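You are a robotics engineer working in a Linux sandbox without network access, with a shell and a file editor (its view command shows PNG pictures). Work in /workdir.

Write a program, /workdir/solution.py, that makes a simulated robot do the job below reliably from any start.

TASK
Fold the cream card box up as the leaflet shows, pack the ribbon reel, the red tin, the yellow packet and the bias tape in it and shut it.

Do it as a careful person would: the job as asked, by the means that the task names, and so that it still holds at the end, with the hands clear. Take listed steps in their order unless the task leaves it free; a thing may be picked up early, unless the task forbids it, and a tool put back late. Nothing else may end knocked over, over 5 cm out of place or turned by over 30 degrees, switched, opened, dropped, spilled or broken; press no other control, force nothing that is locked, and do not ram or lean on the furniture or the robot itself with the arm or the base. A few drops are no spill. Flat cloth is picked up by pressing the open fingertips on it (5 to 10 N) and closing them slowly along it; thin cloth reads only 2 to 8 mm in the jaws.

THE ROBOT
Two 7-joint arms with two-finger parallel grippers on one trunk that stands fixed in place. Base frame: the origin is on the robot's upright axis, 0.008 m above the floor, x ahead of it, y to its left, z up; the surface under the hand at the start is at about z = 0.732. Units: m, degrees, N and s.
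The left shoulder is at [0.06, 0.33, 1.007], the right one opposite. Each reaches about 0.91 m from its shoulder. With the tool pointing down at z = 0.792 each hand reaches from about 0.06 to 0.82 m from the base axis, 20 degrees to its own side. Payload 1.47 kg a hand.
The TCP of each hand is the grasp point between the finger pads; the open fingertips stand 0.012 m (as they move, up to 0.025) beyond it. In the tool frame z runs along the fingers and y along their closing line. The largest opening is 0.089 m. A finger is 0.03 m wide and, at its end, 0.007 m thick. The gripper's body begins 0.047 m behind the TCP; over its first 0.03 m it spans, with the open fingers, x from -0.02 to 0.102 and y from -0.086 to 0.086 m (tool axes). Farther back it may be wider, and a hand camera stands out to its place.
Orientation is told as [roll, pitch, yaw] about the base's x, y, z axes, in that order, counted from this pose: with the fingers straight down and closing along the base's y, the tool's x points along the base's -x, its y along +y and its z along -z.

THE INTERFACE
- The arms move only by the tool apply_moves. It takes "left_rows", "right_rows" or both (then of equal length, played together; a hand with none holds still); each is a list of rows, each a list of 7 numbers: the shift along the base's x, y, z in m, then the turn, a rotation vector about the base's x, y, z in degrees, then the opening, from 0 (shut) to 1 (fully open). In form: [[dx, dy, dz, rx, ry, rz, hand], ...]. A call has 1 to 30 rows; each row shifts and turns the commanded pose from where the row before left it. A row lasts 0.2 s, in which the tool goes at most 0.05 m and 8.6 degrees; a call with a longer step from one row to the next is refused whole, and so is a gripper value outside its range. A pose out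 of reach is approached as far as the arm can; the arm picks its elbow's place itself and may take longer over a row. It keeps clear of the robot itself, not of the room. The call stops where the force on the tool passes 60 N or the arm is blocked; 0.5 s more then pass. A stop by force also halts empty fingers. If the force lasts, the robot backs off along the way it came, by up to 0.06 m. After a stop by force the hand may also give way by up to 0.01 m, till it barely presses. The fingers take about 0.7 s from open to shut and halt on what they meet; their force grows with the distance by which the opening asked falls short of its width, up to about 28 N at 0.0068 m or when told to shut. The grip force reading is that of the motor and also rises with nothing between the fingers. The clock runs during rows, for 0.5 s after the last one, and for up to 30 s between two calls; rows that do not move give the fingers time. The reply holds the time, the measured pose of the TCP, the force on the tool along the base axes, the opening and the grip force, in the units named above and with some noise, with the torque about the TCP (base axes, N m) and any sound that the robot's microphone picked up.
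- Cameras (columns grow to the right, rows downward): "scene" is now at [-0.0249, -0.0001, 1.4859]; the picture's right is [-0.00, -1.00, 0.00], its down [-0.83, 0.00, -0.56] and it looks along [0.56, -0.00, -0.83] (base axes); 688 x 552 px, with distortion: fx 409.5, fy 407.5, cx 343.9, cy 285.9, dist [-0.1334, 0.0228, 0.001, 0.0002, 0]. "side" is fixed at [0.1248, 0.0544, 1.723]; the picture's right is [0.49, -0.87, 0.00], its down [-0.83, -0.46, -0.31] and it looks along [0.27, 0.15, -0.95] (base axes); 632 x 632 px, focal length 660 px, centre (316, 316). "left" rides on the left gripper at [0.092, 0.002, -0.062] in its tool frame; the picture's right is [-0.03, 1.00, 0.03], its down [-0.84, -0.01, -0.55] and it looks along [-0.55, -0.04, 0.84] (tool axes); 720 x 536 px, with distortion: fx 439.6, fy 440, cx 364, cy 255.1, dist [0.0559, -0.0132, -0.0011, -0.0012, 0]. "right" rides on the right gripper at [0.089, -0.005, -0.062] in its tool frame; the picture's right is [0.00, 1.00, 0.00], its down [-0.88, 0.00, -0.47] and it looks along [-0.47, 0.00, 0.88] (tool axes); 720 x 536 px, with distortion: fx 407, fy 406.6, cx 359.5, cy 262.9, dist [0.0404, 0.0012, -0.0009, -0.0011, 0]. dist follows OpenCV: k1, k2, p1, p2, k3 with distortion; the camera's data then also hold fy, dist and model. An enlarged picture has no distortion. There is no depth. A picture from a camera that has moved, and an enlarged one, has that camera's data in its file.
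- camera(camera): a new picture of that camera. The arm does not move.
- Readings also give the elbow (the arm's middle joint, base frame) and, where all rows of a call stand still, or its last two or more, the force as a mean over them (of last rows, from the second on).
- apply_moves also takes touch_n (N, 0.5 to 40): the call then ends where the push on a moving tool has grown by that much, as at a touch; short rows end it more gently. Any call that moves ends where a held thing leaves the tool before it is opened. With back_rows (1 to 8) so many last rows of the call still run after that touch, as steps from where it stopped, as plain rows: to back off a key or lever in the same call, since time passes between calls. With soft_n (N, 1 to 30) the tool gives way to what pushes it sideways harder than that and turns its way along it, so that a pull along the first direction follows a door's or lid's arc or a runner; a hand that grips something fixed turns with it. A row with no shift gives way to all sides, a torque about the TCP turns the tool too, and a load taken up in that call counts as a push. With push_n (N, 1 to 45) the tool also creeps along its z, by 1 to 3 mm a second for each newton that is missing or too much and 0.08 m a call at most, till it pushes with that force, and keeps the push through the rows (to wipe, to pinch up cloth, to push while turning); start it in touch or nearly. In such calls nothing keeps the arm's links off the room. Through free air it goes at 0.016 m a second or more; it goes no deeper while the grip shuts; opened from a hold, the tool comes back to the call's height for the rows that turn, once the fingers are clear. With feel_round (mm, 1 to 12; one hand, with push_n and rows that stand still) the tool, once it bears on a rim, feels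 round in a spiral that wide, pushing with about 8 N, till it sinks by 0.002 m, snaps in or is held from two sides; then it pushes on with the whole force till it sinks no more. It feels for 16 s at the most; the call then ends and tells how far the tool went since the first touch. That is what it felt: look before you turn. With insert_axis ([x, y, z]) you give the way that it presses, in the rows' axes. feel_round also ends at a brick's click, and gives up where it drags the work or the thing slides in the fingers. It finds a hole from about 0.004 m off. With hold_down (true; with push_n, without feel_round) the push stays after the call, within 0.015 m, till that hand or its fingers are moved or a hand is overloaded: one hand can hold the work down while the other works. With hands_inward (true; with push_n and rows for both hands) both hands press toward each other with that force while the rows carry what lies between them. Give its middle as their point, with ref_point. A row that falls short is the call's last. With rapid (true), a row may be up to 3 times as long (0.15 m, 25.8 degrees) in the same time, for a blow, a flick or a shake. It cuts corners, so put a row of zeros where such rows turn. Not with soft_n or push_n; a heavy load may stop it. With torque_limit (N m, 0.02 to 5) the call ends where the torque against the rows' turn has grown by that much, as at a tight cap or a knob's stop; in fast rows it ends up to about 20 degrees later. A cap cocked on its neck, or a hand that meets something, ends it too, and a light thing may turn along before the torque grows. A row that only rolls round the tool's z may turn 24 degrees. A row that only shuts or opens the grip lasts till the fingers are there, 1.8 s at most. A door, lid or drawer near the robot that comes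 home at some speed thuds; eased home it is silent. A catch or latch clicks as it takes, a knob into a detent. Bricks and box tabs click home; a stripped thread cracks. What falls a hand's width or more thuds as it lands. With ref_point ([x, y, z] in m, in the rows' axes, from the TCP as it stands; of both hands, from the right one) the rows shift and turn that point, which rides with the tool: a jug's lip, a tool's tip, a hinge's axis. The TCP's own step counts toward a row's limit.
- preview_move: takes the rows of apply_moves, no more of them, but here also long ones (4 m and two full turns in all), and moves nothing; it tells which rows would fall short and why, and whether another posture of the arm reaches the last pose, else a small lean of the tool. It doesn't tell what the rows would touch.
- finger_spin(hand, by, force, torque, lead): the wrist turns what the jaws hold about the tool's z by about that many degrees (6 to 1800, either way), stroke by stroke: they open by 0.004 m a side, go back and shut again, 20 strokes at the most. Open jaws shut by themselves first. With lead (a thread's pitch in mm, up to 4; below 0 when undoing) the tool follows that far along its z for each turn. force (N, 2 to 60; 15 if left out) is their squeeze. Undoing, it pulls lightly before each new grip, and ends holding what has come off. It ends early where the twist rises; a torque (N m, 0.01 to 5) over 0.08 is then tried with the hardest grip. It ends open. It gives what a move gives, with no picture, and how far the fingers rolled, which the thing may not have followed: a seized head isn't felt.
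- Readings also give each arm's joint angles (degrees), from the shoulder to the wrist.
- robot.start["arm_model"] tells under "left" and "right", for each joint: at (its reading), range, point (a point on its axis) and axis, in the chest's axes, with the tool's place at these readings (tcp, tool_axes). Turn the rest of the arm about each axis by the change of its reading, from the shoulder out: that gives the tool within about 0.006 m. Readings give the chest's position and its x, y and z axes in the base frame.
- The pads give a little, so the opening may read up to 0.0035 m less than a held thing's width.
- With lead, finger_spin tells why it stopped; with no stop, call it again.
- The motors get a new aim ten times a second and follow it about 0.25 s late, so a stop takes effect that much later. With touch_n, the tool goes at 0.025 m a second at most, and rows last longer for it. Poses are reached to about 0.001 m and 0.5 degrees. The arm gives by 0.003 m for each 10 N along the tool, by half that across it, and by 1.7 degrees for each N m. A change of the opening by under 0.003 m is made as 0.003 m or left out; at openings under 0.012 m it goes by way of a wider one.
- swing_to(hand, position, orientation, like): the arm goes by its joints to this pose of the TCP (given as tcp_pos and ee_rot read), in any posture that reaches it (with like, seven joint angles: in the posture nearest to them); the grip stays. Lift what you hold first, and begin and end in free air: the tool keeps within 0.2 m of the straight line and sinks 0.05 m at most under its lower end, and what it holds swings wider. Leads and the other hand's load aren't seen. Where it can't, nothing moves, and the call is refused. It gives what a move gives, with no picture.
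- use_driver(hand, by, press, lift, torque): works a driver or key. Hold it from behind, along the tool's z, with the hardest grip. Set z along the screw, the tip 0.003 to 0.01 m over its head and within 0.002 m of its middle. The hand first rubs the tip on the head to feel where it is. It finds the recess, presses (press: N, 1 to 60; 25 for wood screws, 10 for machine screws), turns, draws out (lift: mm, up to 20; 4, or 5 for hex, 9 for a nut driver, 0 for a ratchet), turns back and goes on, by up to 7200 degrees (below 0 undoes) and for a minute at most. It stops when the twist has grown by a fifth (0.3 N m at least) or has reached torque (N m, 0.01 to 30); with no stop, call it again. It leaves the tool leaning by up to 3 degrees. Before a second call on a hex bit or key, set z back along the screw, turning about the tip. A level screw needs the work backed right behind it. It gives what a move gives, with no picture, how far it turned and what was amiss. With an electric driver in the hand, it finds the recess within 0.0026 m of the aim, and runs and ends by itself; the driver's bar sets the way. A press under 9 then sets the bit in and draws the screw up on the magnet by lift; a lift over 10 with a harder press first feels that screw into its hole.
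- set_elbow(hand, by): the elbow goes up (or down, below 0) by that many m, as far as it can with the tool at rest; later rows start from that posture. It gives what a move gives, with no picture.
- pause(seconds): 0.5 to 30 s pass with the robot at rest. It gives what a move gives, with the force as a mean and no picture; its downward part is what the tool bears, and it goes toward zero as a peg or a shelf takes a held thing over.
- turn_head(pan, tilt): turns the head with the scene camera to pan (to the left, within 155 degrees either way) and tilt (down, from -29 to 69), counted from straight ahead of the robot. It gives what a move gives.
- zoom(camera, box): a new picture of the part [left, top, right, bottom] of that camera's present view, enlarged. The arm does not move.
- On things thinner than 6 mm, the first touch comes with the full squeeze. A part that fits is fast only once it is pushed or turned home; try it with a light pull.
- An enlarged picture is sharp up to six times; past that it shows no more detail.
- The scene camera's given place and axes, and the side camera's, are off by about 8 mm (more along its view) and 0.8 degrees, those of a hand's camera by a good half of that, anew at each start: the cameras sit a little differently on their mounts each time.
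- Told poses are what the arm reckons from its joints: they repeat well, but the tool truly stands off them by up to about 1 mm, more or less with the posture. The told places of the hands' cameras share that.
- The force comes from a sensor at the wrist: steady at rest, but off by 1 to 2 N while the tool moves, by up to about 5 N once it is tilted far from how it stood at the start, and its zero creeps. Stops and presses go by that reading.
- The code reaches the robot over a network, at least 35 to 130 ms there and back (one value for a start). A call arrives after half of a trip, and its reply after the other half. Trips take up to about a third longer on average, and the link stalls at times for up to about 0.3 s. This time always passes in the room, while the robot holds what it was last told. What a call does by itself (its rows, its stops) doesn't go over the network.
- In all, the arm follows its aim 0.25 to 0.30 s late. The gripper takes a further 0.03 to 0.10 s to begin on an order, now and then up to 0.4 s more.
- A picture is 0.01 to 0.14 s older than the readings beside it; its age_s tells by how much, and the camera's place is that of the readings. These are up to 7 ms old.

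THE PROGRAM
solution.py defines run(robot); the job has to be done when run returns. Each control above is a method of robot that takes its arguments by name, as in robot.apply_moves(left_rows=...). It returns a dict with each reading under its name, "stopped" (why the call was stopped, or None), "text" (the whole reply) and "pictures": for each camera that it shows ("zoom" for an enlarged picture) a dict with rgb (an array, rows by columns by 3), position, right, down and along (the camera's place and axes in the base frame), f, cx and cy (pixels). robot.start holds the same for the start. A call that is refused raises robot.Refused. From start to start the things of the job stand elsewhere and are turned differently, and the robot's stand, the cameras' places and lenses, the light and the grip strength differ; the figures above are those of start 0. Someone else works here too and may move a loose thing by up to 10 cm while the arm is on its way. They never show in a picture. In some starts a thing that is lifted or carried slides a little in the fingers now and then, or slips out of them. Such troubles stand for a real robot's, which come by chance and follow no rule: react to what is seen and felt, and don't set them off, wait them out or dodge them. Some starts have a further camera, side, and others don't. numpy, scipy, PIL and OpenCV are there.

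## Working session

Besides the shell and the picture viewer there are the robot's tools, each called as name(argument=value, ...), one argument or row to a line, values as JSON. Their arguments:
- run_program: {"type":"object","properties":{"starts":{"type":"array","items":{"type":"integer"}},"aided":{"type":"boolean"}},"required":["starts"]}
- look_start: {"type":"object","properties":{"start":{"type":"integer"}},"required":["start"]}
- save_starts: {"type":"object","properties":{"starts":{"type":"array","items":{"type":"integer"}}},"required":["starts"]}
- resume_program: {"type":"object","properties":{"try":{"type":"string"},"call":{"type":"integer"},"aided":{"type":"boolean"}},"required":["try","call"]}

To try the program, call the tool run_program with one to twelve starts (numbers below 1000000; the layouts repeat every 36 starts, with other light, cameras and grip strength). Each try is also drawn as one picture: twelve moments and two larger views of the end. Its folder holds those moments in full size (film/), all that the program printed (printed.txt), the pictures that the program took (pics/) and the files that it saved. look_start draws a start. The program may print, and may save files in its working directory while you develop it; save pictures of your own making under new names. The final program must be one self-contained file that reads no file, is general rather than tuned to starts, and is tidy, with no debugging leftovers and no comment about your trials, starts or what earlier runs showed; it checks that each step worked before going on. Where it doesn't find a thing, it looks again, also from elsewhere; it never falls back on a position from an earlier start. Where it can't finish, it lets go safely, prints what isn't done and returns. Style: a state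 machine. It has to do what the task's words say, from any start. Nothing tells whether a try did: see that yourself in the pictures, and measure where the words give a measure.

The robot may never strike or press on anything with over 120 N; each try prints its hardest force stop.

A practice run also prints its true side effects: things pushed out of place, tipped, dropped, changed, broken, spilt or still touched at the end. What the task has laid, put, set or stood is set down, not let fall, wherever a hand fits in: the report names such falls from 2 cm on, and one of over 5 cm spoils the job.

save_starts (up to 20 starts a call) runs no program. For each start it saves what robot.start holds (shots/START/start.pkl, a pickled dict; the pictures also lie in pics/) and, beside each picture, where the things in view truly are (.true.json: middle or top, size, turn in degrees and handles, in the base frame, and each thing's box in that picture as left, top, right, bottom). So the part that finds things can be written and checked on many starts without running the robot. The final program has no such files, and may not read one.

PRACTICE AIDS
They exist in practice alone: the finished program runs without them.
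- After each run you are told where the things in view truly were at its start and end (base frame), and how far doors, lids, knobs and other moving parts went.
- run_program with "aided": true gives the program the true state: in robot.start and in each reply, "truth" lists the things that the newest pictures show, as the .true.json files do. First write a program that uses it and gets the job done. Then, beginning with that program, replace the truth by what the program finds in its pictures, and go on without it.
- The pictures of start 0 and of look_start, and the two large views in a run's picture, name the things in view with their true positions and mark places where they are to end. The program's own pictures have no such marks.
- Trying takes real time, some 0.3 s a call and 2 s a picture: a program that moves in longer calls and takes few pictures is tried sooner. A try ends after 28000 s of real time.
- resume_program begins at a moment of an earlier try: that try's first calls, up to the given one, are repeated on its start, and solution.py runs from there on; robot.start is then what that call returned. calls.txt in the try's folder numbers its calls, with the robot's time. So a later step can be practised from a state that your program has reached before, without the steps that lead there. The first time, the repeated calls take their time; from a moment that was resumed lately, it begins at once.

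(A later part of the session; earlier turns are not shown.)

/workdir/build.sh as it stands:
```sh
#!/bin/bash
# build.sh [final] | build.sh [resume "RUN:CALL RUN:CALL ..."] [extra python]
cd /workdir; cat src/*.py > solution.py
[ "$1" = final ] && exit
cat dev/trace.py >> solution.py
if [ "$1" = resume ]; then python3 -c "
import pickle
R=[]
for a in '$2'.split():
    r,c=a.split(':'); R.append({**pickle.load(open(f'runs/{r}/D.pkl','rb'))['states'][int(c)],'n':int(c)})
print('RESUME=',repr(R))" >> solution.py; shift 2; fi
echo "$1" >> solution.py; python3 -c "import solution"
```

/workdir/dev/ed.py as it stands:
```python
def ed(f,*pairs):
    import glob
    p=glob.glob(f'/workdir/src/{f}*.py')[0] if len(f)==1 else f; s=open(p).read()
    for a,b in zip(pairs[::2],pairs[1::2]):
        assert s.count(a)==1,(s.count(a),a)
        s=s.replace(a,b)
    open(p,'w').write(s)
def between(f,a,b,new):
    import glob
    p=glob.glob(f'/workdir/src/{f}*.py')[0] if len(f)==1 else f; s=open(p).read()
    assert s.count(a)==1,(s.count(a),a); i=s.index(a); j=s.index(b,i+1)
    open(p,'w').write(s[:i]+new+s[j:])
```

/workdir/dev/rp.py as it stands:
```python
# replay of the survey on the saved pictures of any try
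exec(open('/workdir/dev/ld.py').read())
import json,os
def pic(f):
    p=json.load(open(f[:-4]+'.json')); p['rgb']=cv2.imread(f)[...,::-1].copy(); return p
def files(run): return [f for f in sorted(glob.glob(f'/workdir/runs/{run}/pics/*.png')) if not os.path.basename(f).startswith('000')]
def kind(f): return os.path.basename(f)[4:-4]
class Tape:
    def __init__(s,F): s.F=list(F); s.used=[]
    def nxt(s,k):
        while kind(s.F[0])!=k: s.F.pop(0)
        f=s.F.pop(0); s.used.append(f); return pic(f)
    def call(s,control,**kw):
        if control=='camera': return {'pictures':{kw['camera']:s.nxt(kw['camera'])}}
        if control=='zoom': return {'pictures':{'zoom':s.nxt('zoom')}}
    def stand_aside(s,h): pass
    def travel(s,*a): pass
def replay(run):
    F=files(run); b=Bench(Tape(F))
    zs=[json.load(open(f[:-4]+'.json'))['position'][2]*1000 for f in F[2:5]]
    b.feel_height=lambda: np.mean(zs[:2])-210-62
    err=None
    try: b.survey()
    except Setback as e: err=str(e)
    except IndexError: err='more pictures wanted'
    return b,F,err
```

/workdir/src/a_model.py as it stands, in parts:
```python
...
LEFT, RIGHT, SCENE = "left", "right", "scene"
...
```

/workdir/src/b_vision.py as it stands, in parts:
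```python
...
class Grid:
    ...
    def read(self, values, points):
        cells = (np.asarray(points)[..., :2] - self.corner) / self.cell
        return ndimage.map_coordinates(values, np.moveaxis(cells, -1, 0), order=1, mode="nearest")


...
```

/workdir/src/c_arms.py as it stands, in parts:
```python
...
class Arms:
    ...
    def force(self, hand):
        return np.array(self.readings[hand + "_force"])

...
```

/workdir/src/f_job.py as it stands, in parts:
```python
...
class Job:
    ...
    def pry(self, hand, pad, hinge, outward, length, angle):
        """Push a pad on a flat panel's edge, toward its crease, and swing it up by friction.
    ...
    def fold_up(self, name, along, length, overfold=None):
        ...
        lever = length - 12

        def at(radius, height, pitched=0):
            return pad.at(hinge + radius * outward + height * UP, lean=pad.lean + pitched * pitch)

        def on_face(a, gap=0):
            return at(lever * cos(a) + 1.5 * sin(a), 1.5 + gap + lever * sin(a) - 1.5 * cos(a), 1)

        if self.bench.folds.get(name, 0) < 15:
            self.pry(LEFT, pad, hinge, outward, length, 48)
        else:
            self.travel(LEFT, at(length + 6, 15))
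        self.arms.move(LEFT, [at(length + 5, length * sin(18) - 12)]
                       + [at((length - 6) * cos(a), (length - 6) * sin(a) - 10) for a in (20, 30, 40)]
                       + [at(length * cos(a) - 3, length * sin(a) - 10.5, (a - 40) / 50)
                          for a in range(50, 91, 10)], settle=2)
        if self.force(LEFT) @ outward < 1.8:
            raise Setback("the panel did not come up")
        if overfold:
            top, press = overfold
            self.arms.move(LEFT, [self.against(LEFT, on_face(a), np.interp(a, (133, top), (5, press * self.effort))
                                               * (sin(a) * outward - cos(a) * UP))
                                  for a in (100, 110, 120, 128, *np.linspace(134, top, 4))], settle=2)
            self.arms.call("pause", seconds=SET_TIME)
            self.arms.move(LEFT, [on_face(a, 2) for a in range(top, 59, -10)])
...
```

View /workdir/runs/179_start1165/pics/310_left.png

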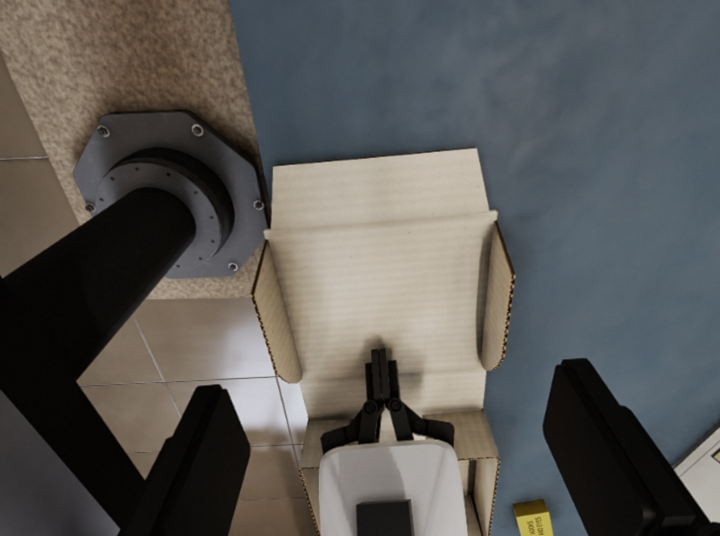

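```bash
cd /workdir; sed -n 298,398p src/f_job.py; sed -n 466,745p src/f_job.py
```

```text
    def front_wall(self):
        """Raise the front wall; it is too long to pry, so its last panel is pried first."""
        self.hold_for_front()
        outward = heading(-90)
        pad = Tip(self.box, 0, OPEN, 3 * outward, OPEN / 2)

        def at(radius, angle, drop):
            return pad.at((0, -81.5 - radius * cos(angle), radius * sin(angle) - drop))

        if "inner" not in self.bench.folds:
            self.pry(RIGHT, pad, 138 * outward, outward, 54.2, 56)
            self.bench.folds["inner"] = 20
        else:
            self.travel(RIGHT, at(116, 0, -2))
        self.arms.move(RIGHT, [at(116, 0, -2)] * 2 + [at(103, a, 12) for a in range(10, 81, 5)], settle=2)
        loaded = self.force(RIGHT)
        self.arms.move(RIGHT, [at(116, a, 0) for a in (60, 45, 30)], settle=2)
        if np.linalg.norm(loaded - self.force(RIGHT)) < 1:
            raise Setback("the front wall did not come up")
        self.bench.folds.update(front=25, rim=3)
        return State.INNER_WALL

    def inner_wall(self):
        self.hold_for_front()
        if self.bench.folds["inner"] < 45:
            self.roll_wall()
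            self.latch_wall(NEAR)
        elif self.arms.clicks < TABS:
            self.roll_wall_again()
            self.latch_wall(FAR)
        self.withdraw(LEFT, 200)
        return State.PLACE_TRAY

    def low_finger(self, v, height, push=0, press=0, side=NEAR):
        """Pose of the open right hand, canted to one side so that its other finger clears the walls."""
        finger = Tip(self.box, 9 * side - 90, OPEN, 32 * heading(90 - 81 * side), -48 * side)
        return self.against(RIGHT, finger.at((8 * side, v, height)), (0, push, press))

    def roll_wall(self):
        """Push the front wall upright, fold its rim, and roll its inner part down behind the ears."""
        def rolling(edge, rim, inner, lever):
            """The fingertip's back or front edge on the inner wall, with the creases at these angles."""
            slope, force = rim + inner, CREASE_TORQUE / (lever + 5)
            return self.low_finger(-81.5 + 6.7 * sin(rim) + lever * sin(slope) - 1.5 * cos(slope) - 15 * edge,
                                   56.6 + 6.7 * cos(rim) + lever * cos(slope) + 1.5 * sin(slope),
                                   -force * cos(slope - 15), force * sin(slope - 15))

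        self.travel(RIGHT, self.low_finger(-220, 28))
        self.arms.move(RIGHT, [self.low_finger(-98 - 90 * cos(a), 3 + 90 * sin(a)) for a in range(20, 71, 10)]
                       + [self.low_finger(-98, 84)] + [rolling(BACK, a, 48, 16) for a in (15, 25, 35)],
                       pace=10, settle=2)
        if np.linalg.norm(self.force(RIGHT)) < 1.5:
            raise Setback("the finger missed the wall")
        self.bench.folds.update(front=45, rim=10, inner=25)
        self.arms.move(RIGHT, [rolling(BACK, 38, 52, 16), rolling(FRONT, 40, 52, 14)]
                       + [rolling(FRONT, *step) for step in np.linspace((42, 58, 43), (50, 116, 40), 7)], pace=4)

    def roll_wall_again(self):
        """Worked creases are limp, so one finger holds the wall upright while the other rolls."""
        def straddle(heel, toe):
            gap = np.subtract(toe, heel)
            return Tip(self.box, 0, span(gap), bearing(gap) * heading(-90)).at((0, *(heel + gap / 2)))

        def pivot(angle):
            lean = np.interp(angle, (30, 54), (0, 32)) * heading(90 - angle)
            return Tip(self.box, -angle, OPEN, lean, -48).at((angle / 10, 12 * sin(angle) - 73, 20))

        heels = [(-146, 22), (-140, 8)] + [(-83 - 44 * cos(a), 44 * sin(a)) for a in range(15, 91, 15)]
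        path = [straddle(heel, heel + OPEN * heading(32)[:2]) for heel in heels]
        self.travel(RIGHT, path[0])
        self.brace(LEFT, (0, -7, 42))
        self.arms.move(RIGHT, path + [straddle((-83, 36), (-44, 62))], pace=5, settle=4)
        self.arms.move(RIGHT, [straddle((-83, 40 - slope / 10), (-77 + 36 * sin(slope), 57 + 36 * cos(slope)))
                               for slope in range(100, 166, 5)], settle=2)
        self.arms.move(RIGHT, [straddle((-73 - opening, 22), (-73, 22)) for opening in range(12, 89, 5)]
                       + [pivot(angle) for angle in range(0, 82, 6)])

    def latch_wall(self, side):
        """Keep the inner wall in with the low finger and press the rim with the other, till both tabs click."""
        def bear_on(*steps, settle):
            self.arms.move(RIGHT, [self.low_finger(-60, *step, side) for step in steps], pace=2, settle=settle)

        self.brace(LEFT, (0, -7, 38))
        bear_on((20, 9, 0), settle=2)
        if self.force(RIGHT)[1] < 1.5:
            raise Setback("the inner wall got away from the finger")
        self.bench.folds.update(front=51, rim=38, inner=66)
        if self.force(RIGHT)[2] > 12:
            raise Setback("the inner wall is caught on a side")
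        bear_on((20, max(9, 22 - self.force(RIGHT)[1]), 0), settle=2)
        bear_on((13, 11, 0), settle=3)
        for push in (13, 15, 17):
            if self.arms.clicks < TABS:
                bear_on((9, push, 7), settle=3)
                bear_on((8, push - 1, 30), (7, push - 4, 42), settle=10)
        self.arms.move(RIGHT, [self.low_finger(v, height, side=side)
                               for v, height in ((-59, 9), (-55, 20), (-50, 70))], pace=5)
        if self.arms.clicks < TABS:
            raise Setback("the tabs did not click into their slots")
        self.bench.folds.update(front=90, rim=90, inner=90)


    def make_room(self, *stages):
        """Choose the box's place for the first stage, and park the items that are in its way."""
        bench, moves, start = self.bench, [], self.box
        for stage in stages:
            place = choose_place(stage, start, bench.room, bench.items.values())
            moves.append((stage, start, place))
            start = place
        clear = np.min([clearance(*move, WORKSPACE.xy) for move in moves], axis=0)
        for name in SLOTS:
            item = bench.items[name]
            if clearance(*moves[0], item.centre) < item.length / 2 + 5:
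                self.arms.stand_aside(LEFT)
                self.park(name, self.pick(name), clear)
        return moves[0][2]

    def way_to(self, place):
        steps = max(span(np.subtract(place, self.box)) / 8, abs(place.yaw - self.box.yaw) / 2, 1)
        return [self.box.toward(place, share) for share in np.linspace(0, 1, int(steps) + 2)[1:]]

    def check_place(self, place):
        if span(np.subtract(place, self.box)) > 15 or abs(place.yaw - self.box.yaw) > 5:
            raise Setback("the box did not follow the hand")

    def carry_blank(self, place):
        """Clamp the flat blank lightly between a pad of each hand, edge to edge, and slide it."""
        edges = {LEFT: np.array([-123, 138.1, 0]), RIGHT: np.array([-83, -192.2, 0])}
        outward = {hand: heading(FACING[hand]) for hand in HANDS}
        pads = {hand: Tip(self.box, 0, OPEN, 3 * outward[hand], -OPEN / 2 * outward[hand][1]) for hand in HANDS}

        def play(steps, **options):
            self.arms.move_both({hand: [
                self.arms.against(hand, pads[hand].at(edges[hand] + gap * outward[hand] + height * UP, frame=box),
                                  box.vector(push * outward[hand] + support * UP))
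                for box, gap, height, push, support in steps] for hand in HANDS}, **options)

        for hand in HANDS:
            self.travel(hand, pads[hand].at(edges[hand] + 5 * outward[hand] + 6 * UP))
        # The edge is only just higher than a pad's end, so each hand feels the table for itself.
        play([(self.box, 5, 0, 0, 5)], pace=3, settle=2)
        edges = {hand: edge + UP * pads[hand].where(self.arms.pose(hand)) for hand, edge in edges.items()}
        play([(self.box, 2, 0, 1, 3), (self.box, -1, 0, 3, 3)], pace=3, settle=2)
        for lift, support in ((0, 3), (1.2, 0), (1, 0)):
            edges = {hand: pads[hand].where(self.arms.pose(hand)) for hand in HANDS}
            play([(self.box, 0, lift, 5.5, support)], settle=3)
        way = self.way_to(place)
        for first in range(0, len(way), 6):
            if min(self.force(hand) @ outward[hand] for hand in HANDS) < 1.5:
                raise Setback("the blank is not between the pads")
            play([(box, 0, 0.5, 5.5, 0) for box in way[first:first + 6]], settle=2)
            self.bench.box = way[first:first + 6][-1]
        play([(place, 0, 0.5, 0, 0), (place, 4, 0.5, 0, 0), (place, 5, 12, 0, 0)], pace=4)

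    def draw_tray(self, place):
        """Take the tray by its front wall and slide it."""
        tip, grip = Tip(self.box, 0, 6), (0, -78, 35)
        self.travel(RIGHT, tip.at(grip, opening=40))
        self.arms.move(RIGHT, [tip.at(grip)], settle=4)
        if self.arms.pose(RIGHT).opening < 6.5:
            self.arms.move(RIGHT, [tip.at(grip, opening=40)], settle=2)
            raise Setback("the front wall is not in the fingers")
        self.arms.move(RIGHT, [tip.at(grip, frame=box) for box in self.way_to(place)], settle=1)
        self.bench.box = place
        self.arms.move(RIGHT, [tip.at(grip, frame=place, opening=40)], settle=2)

    # ------------------------------------------------------------ moving the items

    def plan_grasp(self, name, former=None):
        bench = self.bench
        return choose_grasp(bench.items[name], bench.others(name), bench.room, bench.from_obstacles,
                            bench.from_walls, self.shunned[name], former)

    def home_in(self, name):
        """Hover over an item, till it is seen to lie right under the fingers."""
        bench, grasp = self.bench, None
        view = bench.view_from(RIGHT, bench.items[name].centre + 120 * UP, self.plan_grasp(name).facing)
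        for _ in range(5):
            seen = name in bench.measure_items(view)
            if not seen:
                self.shunned[name] += [grasp.facing] if grasp else []
                bench.spot_items(bench.overview(), [name])
            grasp = self.plan_grasp(name, grasp)
            hover, aim = grasp.at(bench.items[name].centre + 60 * UP), self.arms.aim[RIGHT]
            if seen and np.linalg.norm(hover.position - aim.position) < 4 and abs(wrap(hover.facing - aim.facing)) < 8:
                return grasp
            self.travel(RIGHT, hover)
            view = bench.view(RIGHT)
        raise Setback(f"the {name} cannot be seen from close by")

    def pick(self, name):
        """Take an item; a soft one keeps a slight dent, so no grip goes deeper than the one before."""
        grasp = self.home_in(name)
        sides = name, grasp.width > self.bench.items[name].width
        width = max(self.widths.get(sides, 0), grasp.width - HALO.get(name, 0))
        self.widths[sides] = self.take(name, grasp, width, grasp.width - 11)
        return grasp

    def take(self, name, grasp, width, narrowest):
        """Come down round an item and shut the fingers step by step till they hold it; give its width."""
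        low = grasp.at(self.bench.items[name].centre)
        if self.arms.move(RIGHT, [low], pace=5, touch_n=7):
            self.shunned[name] += [grasp.facing, grasp.facing + 180]
            raise Setback(f"the fingers met something beside the {name}")
        # A deep squeeze crushes a packet, and so does a faint one: jaws that stall just short drive on hard.
        while width > narrowest:
            self.arms.move(RIGHT, [low._replace(opening=width + slack) for slack in (2, 2, 2, -SQUEEZE)], settle=3)
            if self.arms.grip(RIGHT) > (8 if name in ROUND else 3.5):
                self.arms.carrying = True
                self.shunned[name].clear()
                return width
            width = min(self.arms.pose(RIGHT).opening, width - 1.5)
        self.arms.move(RIGHT, [low], settle=2)
        raise Setback(f"the {name} is not in the fingers")

    def carry(self, name, grasp, spot, facing):
        """Carry the held item low, but over the box's walls, to a spot, and set it down.

        If it meets something on its way down, it is taken back.
        """
        item, start, path = self.bench.items[name], self.arms.aim[RIGHT], []
        goal = grasp._replace(facing=facing, opening=start.opening).at(spot)
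        for pose in [start] * 2 + self.arms.track(RIGHT, [goal], 20, 8):
            over_box = outside([(90, -85, 335)], self.box, pose.position) < item.length / 2 + 45
            path.append(pose.shifted(UP * (WALL_TOP + 12 if over_box and "front" in self.bench.folds else 32)))
        self.arms.move(RIGHT, path, pace=20, settle=1)
        if self.arms.grip(RIGHT) < 1:
            raise Setback(f"the {name} slipped out of the fingers")
        self.arms.move(RIGHT, [goal.shifted(-4 * UP)], pace=5, touch_n=4)
        if self.arms.pose(RIGHT).position[2] > goal.position[2] + (25 if self.make_do else 13):
            self.bench.note_obstacle(spot)
            self.arms.move(RIGHT, path[-1:] + path[::-1], pace=20, settle=1)
            raise Setback(f"the {name} met something on its way down")
        self.release()
        self.bench.items[name] = item._replace(centre=spot, yaw=item.yaw + facing - grasp.facing)

    def set_down(self):
        """If the item is still in the fingers, lower it till it stands on something, and leave it."""
        aim = self.arms.aim[RIGHT]
        self.arms.carrying = False
        if self.arms.grip(RIGHT) >= 1:
            self.arms.move(RIGHT, [aim.shifted((self.box.z - aim.position[2]) * UP)], pace=5, touch_n=4)
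            self.release()

    def release(self):
        """Open just enough to leave the item, and rise."""
        self.arms.carrying = False
        loose = self.arms.aim[RIGHT]._replace(opening=self.arms.pose(RIGHT).opening + 9)
        self.arms.move(RIGHT, [loose], settle=3)
        self.arms.move(RIGHT, [loose.shifted(70 * UP)], pace=20)

    def parking_spot(self, name, clear=None):
        """A free spot on the table, clear of the box's way or else of its present place."""
        bench = self.bench
        if clear is None:
            clear = clearance(LID_STAGE, self.box, self.box, WORKSPACE.xy)
        return choose_parking(bench.items[name], bench.others(name), bench.room, clear, bench.from_obstacles)

    def park(self, name, grasp, clear=None):
        """Set the held item down on a free spot, turned so that it is easy to take again."""
        spot, yaw = self.parking_spot(name, clear), self.bench.items[name].yaw
        spin = 0 if name in ROUND else wrap(bearing(spot - SHOULDER[RIGHT]) - 90 - yaw, 180)
        self.carry(name, grasp, spot, allowed_facing(RIGHT, spot, grasp.facing + spin))

    def lay_flat(self, name):
        """If an item has fallen upright against a wall, take it by its flanks and tip it over on the table."""
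        middle = self.bench.middle_of(name)
        if middle is None or middle[2] < ITEM_HEIGHT + 6:
            return
        beyond, side = max((heading(side) @ middle - wall, side) for side, wall in WALLS.items())
        if abs(beyond) > 35:
            return
        away = side + 180 * (beyond < 0)
        centre = self.box.point(middle * (1, 1, 0) + max(0, 23 - abs(beyond)) * heading(away))
        item = self.bench.items[name] = self.bench.items[name]._replace(centre=centre)
        space = 2 * (52 - abs(middle @ heading(side + 90))) if beyond < 0 else OPEN
        opening, height = np.clip(space, item.width + 9, item.length + 18), min(middle[2] - 2, 38)
        grasp = Grasp(allowed_facing(RIGHT, centre, self.box.yaw + away), 0, item.width, opening, height)
        self.travel(RIGHT, grasp.at(centre + 60 * UP))
        self.take(name, grasp, opening - 2, 16)
        spot = self.parking_spot(name)
        self.carry(name, grasp._replace(pitch=-35, height=height - 12), spot, bearing(spot - SHOULDER[RIGHT]))

    def is_packed(self, name):
        """Whether an item was set down in the box and lies clear of where the wings and the flap will go."""
        if name not in self.placed and not self.make_do:
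            return False
        item = self.bench.items[name]
        lining, _ = along_outline(np.array([(80, -67, 0), (80, 76, 0), (-80, 76, 0), (-80, -67, 0)]))
        return self.bench.in_box(item) and item.distance(self.box.point(lining)).min() > 0

    def pack(self):
        """Move one item; the state comes again till a look into the box shows all four."""
        bench = self.bench
        seen = bench.measure_items(bench.locate(RIGHT, -60))
        unsure = [name for name in SLOTS if self.is_packed(name) and name not in seen]
        if unsure:
            bench.spot_items(bench.overview(), unsure)
        name = next((name for name in SLOTS if not self.is_packed(name)), None)
        if name is None:
            return State.SHUT
        self.placed.discard(name)
        if name in self.tried:
            self.lay_flat(name)
        self.tried.add(name)
        grasp = self.pick(name)
        if grasp.pitch or grasp.width > bench.items[name].width:
            self.park(name, grasp)
        else:
            self.carry(name, grasp, self.box.point((*next(self.slots[name]), CARD)), self.box.yaw + FACING[RIGHT])
            self.placed.add(name)
        return State.PACK

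    # ------------------------------------------------------------ shutting

    def shut(self):
        """The left hand tips the lid over and lowers it while the right tucks the flap in."""
        self.hold_rim()
        self.tip_lid()
        self.tuck_flap()
        self.press_lid()
        if self.bench.measure_items(self.bench.view_over(RIGHT, -60)):
            raise Setback("the lid sprang open")
        for hand in HANDS:
            self.arms.stand_aside(hand)
        return State.DONE

    def hold_rim(self):
        """Hold the box by the front wall's narrow rim; where the fingers slide off, aim the other way."""
        self.bench.locate(RIGHT, -130)
        for _ in range(3):
            self.hold(RIGHT, self.rim, RIM_LEAN, RIM_LOAD, WALL_TOP)
            if abs(self.off_seat(RIGHT)[2]) < 2.5:
                self.brace(RIGHT, RIM_LOAD * UP)
            if abs(self.off_seat(RIGHT)[2]) < 2.5:
                return
            slid = self.box.point(self.off_seat(RIGHT))
            self.unload(RIGHT)
            self.bench.locate(RIGHT, -130)
            self.rim -= 2.5 * np.sign(self.box.local(slid)[1])
        raise Setback("the fingers slide off the front wall")

    def astride(self, lean, v=89, height=44):
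        """Pose of the left hand with one finger behind the back wall and the other on the lid."""
        return Tip(self.box, 0, OPEN, lean * heading(90), -OPEN / 2).at((0, v, height))

    def tip_lid(self):
        self.travel(LEFT, self.astride(62, 290))
        if self.arms.move(LEFT, [self.astride(62), self.astride(38)], pace=8, swivel=3, settle=3, touch_n=10):
            raise Setback("the lid met something on its way down")
        self.check_seat(RIGHT)

    def tuck_flap(self):
        """With the left hand astride the back corner, the right is free to push the flap in."""
        def tip(v, height, lean=0):
            return Tip(self.box, FACING[RIGHT], SHUT, lean * heading(90)).at((0, v, height))

        self.unload(RIGHT)
        self.arms.move(RIGHT, [tip(-69, 72, -RIM_LEAN), tip(-150, 72, -RIM_LEAN)])
        self.arms.move(LEFT, [self.astride(25)], swivel=3, settle=3)
        self.arms.move(RIGHT, [tip(-140, 78, 12)])
        self.arms.move(RIGHT, [tip(-116, 76, 12), tip(-98, 65, 8), tip(-78, 63), tip(-77, 58)], pace=5, settle=2)
        self.bench.folds["lid"] = 43
        self.arms.move(LEFT, [self.astride(13)], swivel=1, settle=2)
        self.arms.move(RIGHT, [tip(-165, 70)])
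        self.arms.move(LEFT, [self.astride(16, 100, 60), self.astride(20, 210, 117), self.astride(0, 295, 250)])

    def press_lid(self):
        tip = Tip(self.box, FACING[RIGHT])
        self.travel(RIGHT, tip.at((0, -50, 80)))
        self.arms.move(RIGHT, [tip.at((0, -50, WALL_TOP - 3))], pace=5, settle=10)
        if self.force(RIGHT)[2] > 10:
            raise Setback("the lid does not go down")


def run(robot):
    Job(robot).run()
```

```bash
cd /workdir && cat dev/trace.py; cat dev/setb.py | head -40; cat dev/stress.py | head -60
```

```text
# ======== development tracing (not part of the final program)
import sys, pickle, traceback, time
np.set_printoptions(precision=1, suppress=True, linewidth=200)
_NAMES=dict(zip(['right side','left side','right front ear','left front ear','right back ear','left back ear','front wall','wall top','inner wall','back wall','lid','right lid wing','left lid wing','lid flap'],'Sr Sl EFr EFl EBr EBl F T I B L Wr Wl Fl'.split()))
_T={}; _prev={}; _V=[]; _job=[None]; _n=[0]
def _f(a,p=0): return ','.join('%.*f'%(p,x) for x in a)
_call=Arms.call
def _traced(self,control,**kw):
    r=_call(self,control,**kw); _n[0]+=1; job=_job[0]
    tr=r.get('truth') or []
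    for t in tr if isinstance(tr,list) else tr['things']: _T[t['name']]=t
    st=[f for f in traceback.extract_stack()[:-1] if f.name not in('move','move_both','<listcomp>','play','view')]
    o='%d %s:%d %s'%(_n[0],st[-1].name,st[-1].lineno,'' if control=='apply_moves' else control)
    for h in HANDS:
        if h+'_rows' in kw or control=='pause':
            p=self.pose(h); o+=' %s(%s) w%.1f F(%s)'%(h[0],_f(job.box.local(p.position+p.axes[:,2]*tip_length(p.opening)),1),p.opening,_f(job.force(h),1))
            if self.grip(h)>1 and 20<p.opening<85: o+=' g%.1f'%self.grip(h)
    for n,k in _NAMES.items():
        t=_T.get('cream card box '+n)
        if t and abs(t['now']-_prev.get(k,0))>FINE: o+=' %s=%.*f'%(k,FINE<1,t['now']); _prev[k]=t['now']
    t=_T.get('cream card box')
    if t:
        e=np.r_[job.box.local(1000*np.array(t['centre']))[:2],wrap(t['yaw']-job.box.yaw,180),t['tilt']]
        if abs(e-_prev.get('e',0)).max()>.9: o+=' box(%s)'%_f(e,1); _prev['e']=e
    for l in r['text'].split('\n'):
        if l.startswith(('stopped','heard')) or 'out of reach' in l: o+=' !touch' if 'as much as' in l else ' !!'+l[:140]
    print(o)
    for k,p in (r.get('pictures') or {}).items():
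        _V.append(dict(n=_n[0],cam=kw['camera'],pic={**p,'rgb':cv2.imencode('.png',p['rgb'])[1]},truth=dict(_T),box=tuple(job.box),folds=dict(job.bench.folds),where=[f.name for f in st[-4:]]))
    return r
Arms.call=_traced
def _spy(name,fmt):
    g=globals()[name]
    def w(*a,**k):
        r=g(*a,**k); print('  #',name,fmt(r)); return r
    globals()[name]=w
def _sb(r):
    t=_T.get('cream card box'); e=' err(%s)'%_f(np.r_[r.box.local(1000*np.array(t['centre']))[:2],wrap(t['yaw']-r.box.yaw,180)],1) if t else ''
    return '%s n%d share %.2f doubt %.1f%s'%(_f(r.box,1),len(r.match.points),r.match.share,r.doubt,e)
_spy('sight_box',_sb); _spy('calibrate',lambda r:_f([*r[0],r[1]],2)); _spy('choose_place',_f); _mf=measure_fold; _spy('measure_fold',lambda r:'%d'%r)
_cl=Bench.check_lid
def _check_lid(self):
    try: _cl(self)
    finally: print('  # lid',self.folds['back'],self.folds['lid'])
Bench.check_lid=_check_lid
_mi=Bench.measure_items
def _measure(self,view):
    seen=_mi(self,view); o=''
    for n in seen:
        it=self.items[n]; t=_T.get(n); o+=' %s(%s|%.0fx%.0f%s)'%(n.split()[1],_f(self.box.local(it.centre)[:2]),it.length,it.width,' e%.0f'%span(it.centre-1000*np.array(t['centre'])) if t else '')
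    print('  # items',o); return seen
Bench.measure_items=_measure
def _fm(views,name,*a,_g=find_middle):
    r=_g(views,name,*a); b=_job[0].box; t=_T.get(name)
    print('  # middle',name,None if r is None else _f(b.local(r)),'true',t and (_f(b.local(1000*np.array(t['centre']))),t.get('tilt'))); return r
find_middle=_fm
for _s in list(State)[:-1]:
    def _mk(name):
        g=getattr(Job,name)
        def w(self): print('==',name,'call',_n[0],'t',self.arms.readings['time_s']); _save(self,name); return g(self)
        return w
    setattr(Job,_s.name.lower(),_mk(_s.name.lower()))
_S={}
def _save(job,name):
    b=job.bench
    _S[_n[0]]=dict(state=name,box=tuple(map(float,b.box)),folds=dict(b.folds),items={n:(i.centre.tolist(),*map(float,i[2:])) for n,i in b.items.items()},cams={k:(c.mount.tolist(),None if c.white is None else c.white.tolist(),None if c.white is None else float(c.table_blue)) for k,c in b.cameras.items()},
        room=None if b.room is None else cv2.imencode('.png',(b.room>0).astype(np.uint8))[1].tobytes(),aim={h:[np.array(x).tolist() for x in p] for h,p in job.arms.aim.items()},seats={h:[np.array(x).tolist() for x in p] for h,p in job.seats.items()})
TRIED=(); RESUME=None; STOP=None; FINE=1.5
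def run(robot):
    sys.stdout=open('log.txt','w',buffering=1)
    job=_job[0]=Job(robot); state=State.SURVEY
    if RESUME:
        R=min(RESUME,key=lambda R:sum(span(np.array(R['aim'][h][0])-job.arms.pose(h).position) for h in HANDS)); b=job.bench; state=State[R['state'].upper()]; b.box=Frame(*R['box']); b.folds=R['folds']; _n[0]=R['n']
        b.items={n:Item(n,np.array(v[0]),*v[1:]) for n,v in R['items'].items()}
        for k,(m,w,t) in R['cams'].items():
            c=b.cameras[k]=Camera(1); c.mount=np.array(m); c.white=np.array(w,np.float32); c.table_blue=t
        b.room=WORKSPACE.distance(cv2.imdecode(np.frombuffer(R['room'],np.uint8),0)==0)
        b.from_obstacles=b.room*0+999
        job.placed={n for n,i in b.items.items() if state is State.PACK and b.in_box(i)}; job.tried=set(TRIED)
        P=lambda v:Pose(np.array(v[0]),v[1],np.array(v[2]),v[3])
        job.arms.aim={h:P(v) for h,v in R['aim'].items()}; job.seats={h:P(v) for h,v in R['seats'].items()}
    if STOP: setattr(Job,STOP,lambda self:State.DONE)
    job.state=state
    try: job.run()
    except Exception: traceback.print_exc(file=sys.stdout)
    print('END',' '.join('%s=%.0f'%(k,_T['cream card box '+n]['now']) for n,k in _NAMES.items() if 'cream card box '+n in _T))
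    pickle.dump(dict(views=_V,states=_S),open('D.pkl','wb'))
def ONCE():
    def r(self,state): raise RuntimeError('no retry')
    Job.recover=r
def FAIL(name,times=1):
    g=getattr(Job,name); k=[0]
    def w(self,*a):
        k[0]+=1
        if k[0]<=times: raise Setback('forced')
        return g(self,*a)
    setattr(Job,name,w)
import sys,glob
from PIL import Image,ImageDraw
# setb.py run...: pictures round the last recovery overview
T=[]
for r in sys.argv[1:]:
    P=sorted(glob.glob(f'/workdir/runs/{r}/pics/*.png')); S=[i for i,p in enumerate(P) if 'scene' in p]; i=S[-1]
    t=Image.new('RGB',(1200,224))
    for k,j in enumerate((S[-2],i-1,i,i+2)):
        im=Image.open(P[j]); im=im.crop((200,150,560,419)) if 'scene' in P[j] else im
        im=im.resize((300,224)); ImageDraw.Draw(im).text((3,3),r[-4:]+' '+P[j][-13:],fill=(255,0,0)); t.paste(im,(300*k,0))
    T.append(t)
M=Image.new('RGB',(1200,224*len(T)))
for i,t in enumerate(T): M.paste(t,(0,224*i))
M.save('/workdir/m.png')
exec(open('/workdir/dev/rp.py').read())
from multiprocessing import Pool
cv2.setNumThreads(1)
SV={o['run']:o for o in pickle.load(open('/tmp/sv_new.pkl','rb'))}; H=pickle.load(open('/tmp/hover.pkl','rb'))
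CASES=dict(none=(0,0,1,0),warm=(.08,-.1,1,0),cool=(-.08,.1,1,0),mag=(.05,.05,1,0),green=(-.05,-.05,1,0),over=(0,0,1.25,0),under=(0,0,.6,0),haze=(0,0,.8,50))
def one(key):
    run,n=key; f,ref=H[key]; o=SV[run]; P=pic(f); res=[]; g=Grid(np.round(ref[0]),110,1); al=WORKSPACE.read(o['room'].astype(float),g.xy)>-5
    for dr,db,gain,lift in CASES.values():
        c=Camera(1); c.mount,c.white,c.table_blue=o['cams']['right']
        v=View(c,{**P,'rgb':np.clip(P['rgb']*(gain*np.exp([dr,0,db])).astype(np.float32)+lift*c.white/c.white.mean(),0,255)})
        it=find_item(v,n,o['box'][2],g,al)
        res.append(1 if not(it and it.whole) else 2 if span(it.centre-ref[0])>4 or abs(wrap(it.yaw-ref[3],180))>8 else 0)
    return res
K=list(H)
with Pool(2) as p: R=np.array(p.map(one,K,8))
pickle.dump((K,R),open('/tmp/stress.pkl','wb'))
for n in SLOTS:
    r=R[[k[1]==n for k in K]]; print('%-14s'%n,len(r),' '.join('%s %d/%d'%(c,(r[:,i]==1).sum(),(r[:,i]==2).sum()) for i,c in enumerate(CASES)))
```

```bash
cd /workdir && python3 - <<'E'
exec(open('/workdir/dev/ed.py').read())
ed('f','''        if self.bench.folds.get(name, 0) < 15:
            self.pry(LEFT, pad, hinge, outward, length, 48)
''','''        flat = self.bench.folds.get(name, 0) < 15
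        if flat:
            self.pry(LEFT, pad, hinge, outward, length, 48)
''')
ed('f','''        if self.force(LEFT) @ outward < 1.8:''','''        if flat and self.force(LEFT) @ outward < 1.8:''')
E
./build.sh "" && grep -n "def against" -A12 src/c_arms.py
```

```text
120:    def against(self, hand, pose, force):
121-        """What to command so that the hand stands at the pose while that force acts on it."""
122-        return pose.shifted(-self.compliance(hand) @ force)
123-
124-    def bear(self, hand, force):
125-        """Correct the aim of a hand that presses on something, till it feels that force or slides."""
126-        start = self.pose(hand).position
127-        for _ in range(5):
128-            missing = force - self.force(hand)
129-            if np.linalg.norm(missing) < 2.5 or span(self.pose(hand).position - start) > 1.5:
130-                return
131-            goal = self.against(hand, self.aim[hand], at_most(missing, 20))
132-            offset = goal.position - self.pose(hand).position
```

run_program(
  starts=[1165],
  aided=true,
)

```text
start 1165: the program ran to its end; ended at 928 s after 463 calls; force stops 0; side effects: none; picture: runs/180_start1165/film.png
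truly, at the start (base frame, m): cream card box middle [0.578, 0.169, 0.751], turned 0.0 degrees; ribbon reel middle [0.514, -0.053, 0.759], turned 133.0 degrees; cream card box inside top [0.578, 0.171, 0.752], turned 0.0 degrees; red tin middle [0.542, -0.157, 0.758], turned -121.0 degrees; yellow packet middle [0.651, -0.151, 0.757], turned 148.0 degrees; bias tape middle [0.764, -0.071, 0.758], turned -150.0 degrees; cream card box left side middle [0.465, 0.168, 0.751], turned to -0.0 degrees (shut 90.0, open 0.0); cream card box left back ear middle [0.464, 0.276, 0.751], turned to 0.0 degrees (shut 90.0, open 0.0); cream card box left front ear middle [0.465, 0.061, 0.751], turned to -0.0 degrees (shut 90.0, open 0.0); cream card box back wall middle [0.577, 0.277, 0.751], turned to 0.0 degrees (shut 90.0, open 0.0); cream card box left lid wing middle [0.474, 0.383, 0.751], turned to 0.0 degrees (shut 90.0, open 0.0); cream card box front wall middle [0.578, 0.061, 0.751], turned to -0.0 degrees (shut 90.0, open 0.0); cream card box lid middle [0.577, 0.38, 0.751], turned to 0.0 degrees (shut 90.0, open 0.0); cream card box wall top middle [0.578, 0.031, 0.751], turned to -0.0 degrees (shut 90.0, open 0.0); cream card box inner wall middle [0.579, 0.001, 0.751], turned to 0.0 degrees (shut 90.0, open 0.0); cream card box right side middle [0.691, 0.169, 0.751], turned to -0.0 degrees (shut 90.0, open 0.0)
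truly, at the end (base frame, m): cream card box middle [0.52, -0.053, 0.751], turned -9.0 degrees; ribbon reel middle [0.555, -0.028, 0.762], turned 108.0 degrees; cream card box inside top [0.521, -0.051, 0.752], turned -9.0 degrees; red tin middle [0.489, -0.011, 0.761], turned -145.0 degrees; yellow packet middle [0.55, -0.09, 0.76], turned 80.0 degrees; bias tape middle [0.478, -0.074, 0.761], turned -99.0 degrees
truly, parts that move: cream card box left side turns from 90 (shut) to 0 (open) degrees: -0 at the start, -0 to 146.3 on the way, 89.4 at the end; cream card box left back ear turns from 90 (shut) to 0 (open) degrees: 0 at the start, -27.9 to 172 on the way, 89.7 at the end; cream card box left front ear turns from 90 (shut) to 0 (open) degrees: -0 at the start, -27.9 to 172 on the way, 89.6 at the end; cream card box back wall turns from 90 (shut) to 0 (open) degrees: 0 at the start, -0.2 to 90.5 on the way, 87.2 at the end; cream card box left lid wing turns from 90 (shut) to 0 (open) degrees: 0 at the start, -0.9 to 148.1 on the way, 88 at the end; cream card box front wall turns from 90 (shut) to 0 (open) degrees: -0 at the start, -0.1 to 90.5 on the way, 89.5 at the end; cream card box lid turns from 90 (shut) to 0 (open) degrees: 0 at the start, 0 to 93.1 on the way, 93.1 at the end; cream card box wall top turns from 90 (shut) to 0 (open) degrees: -0 at the start, -0.3 to 87.8 on the way, 84.9 at the end
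```

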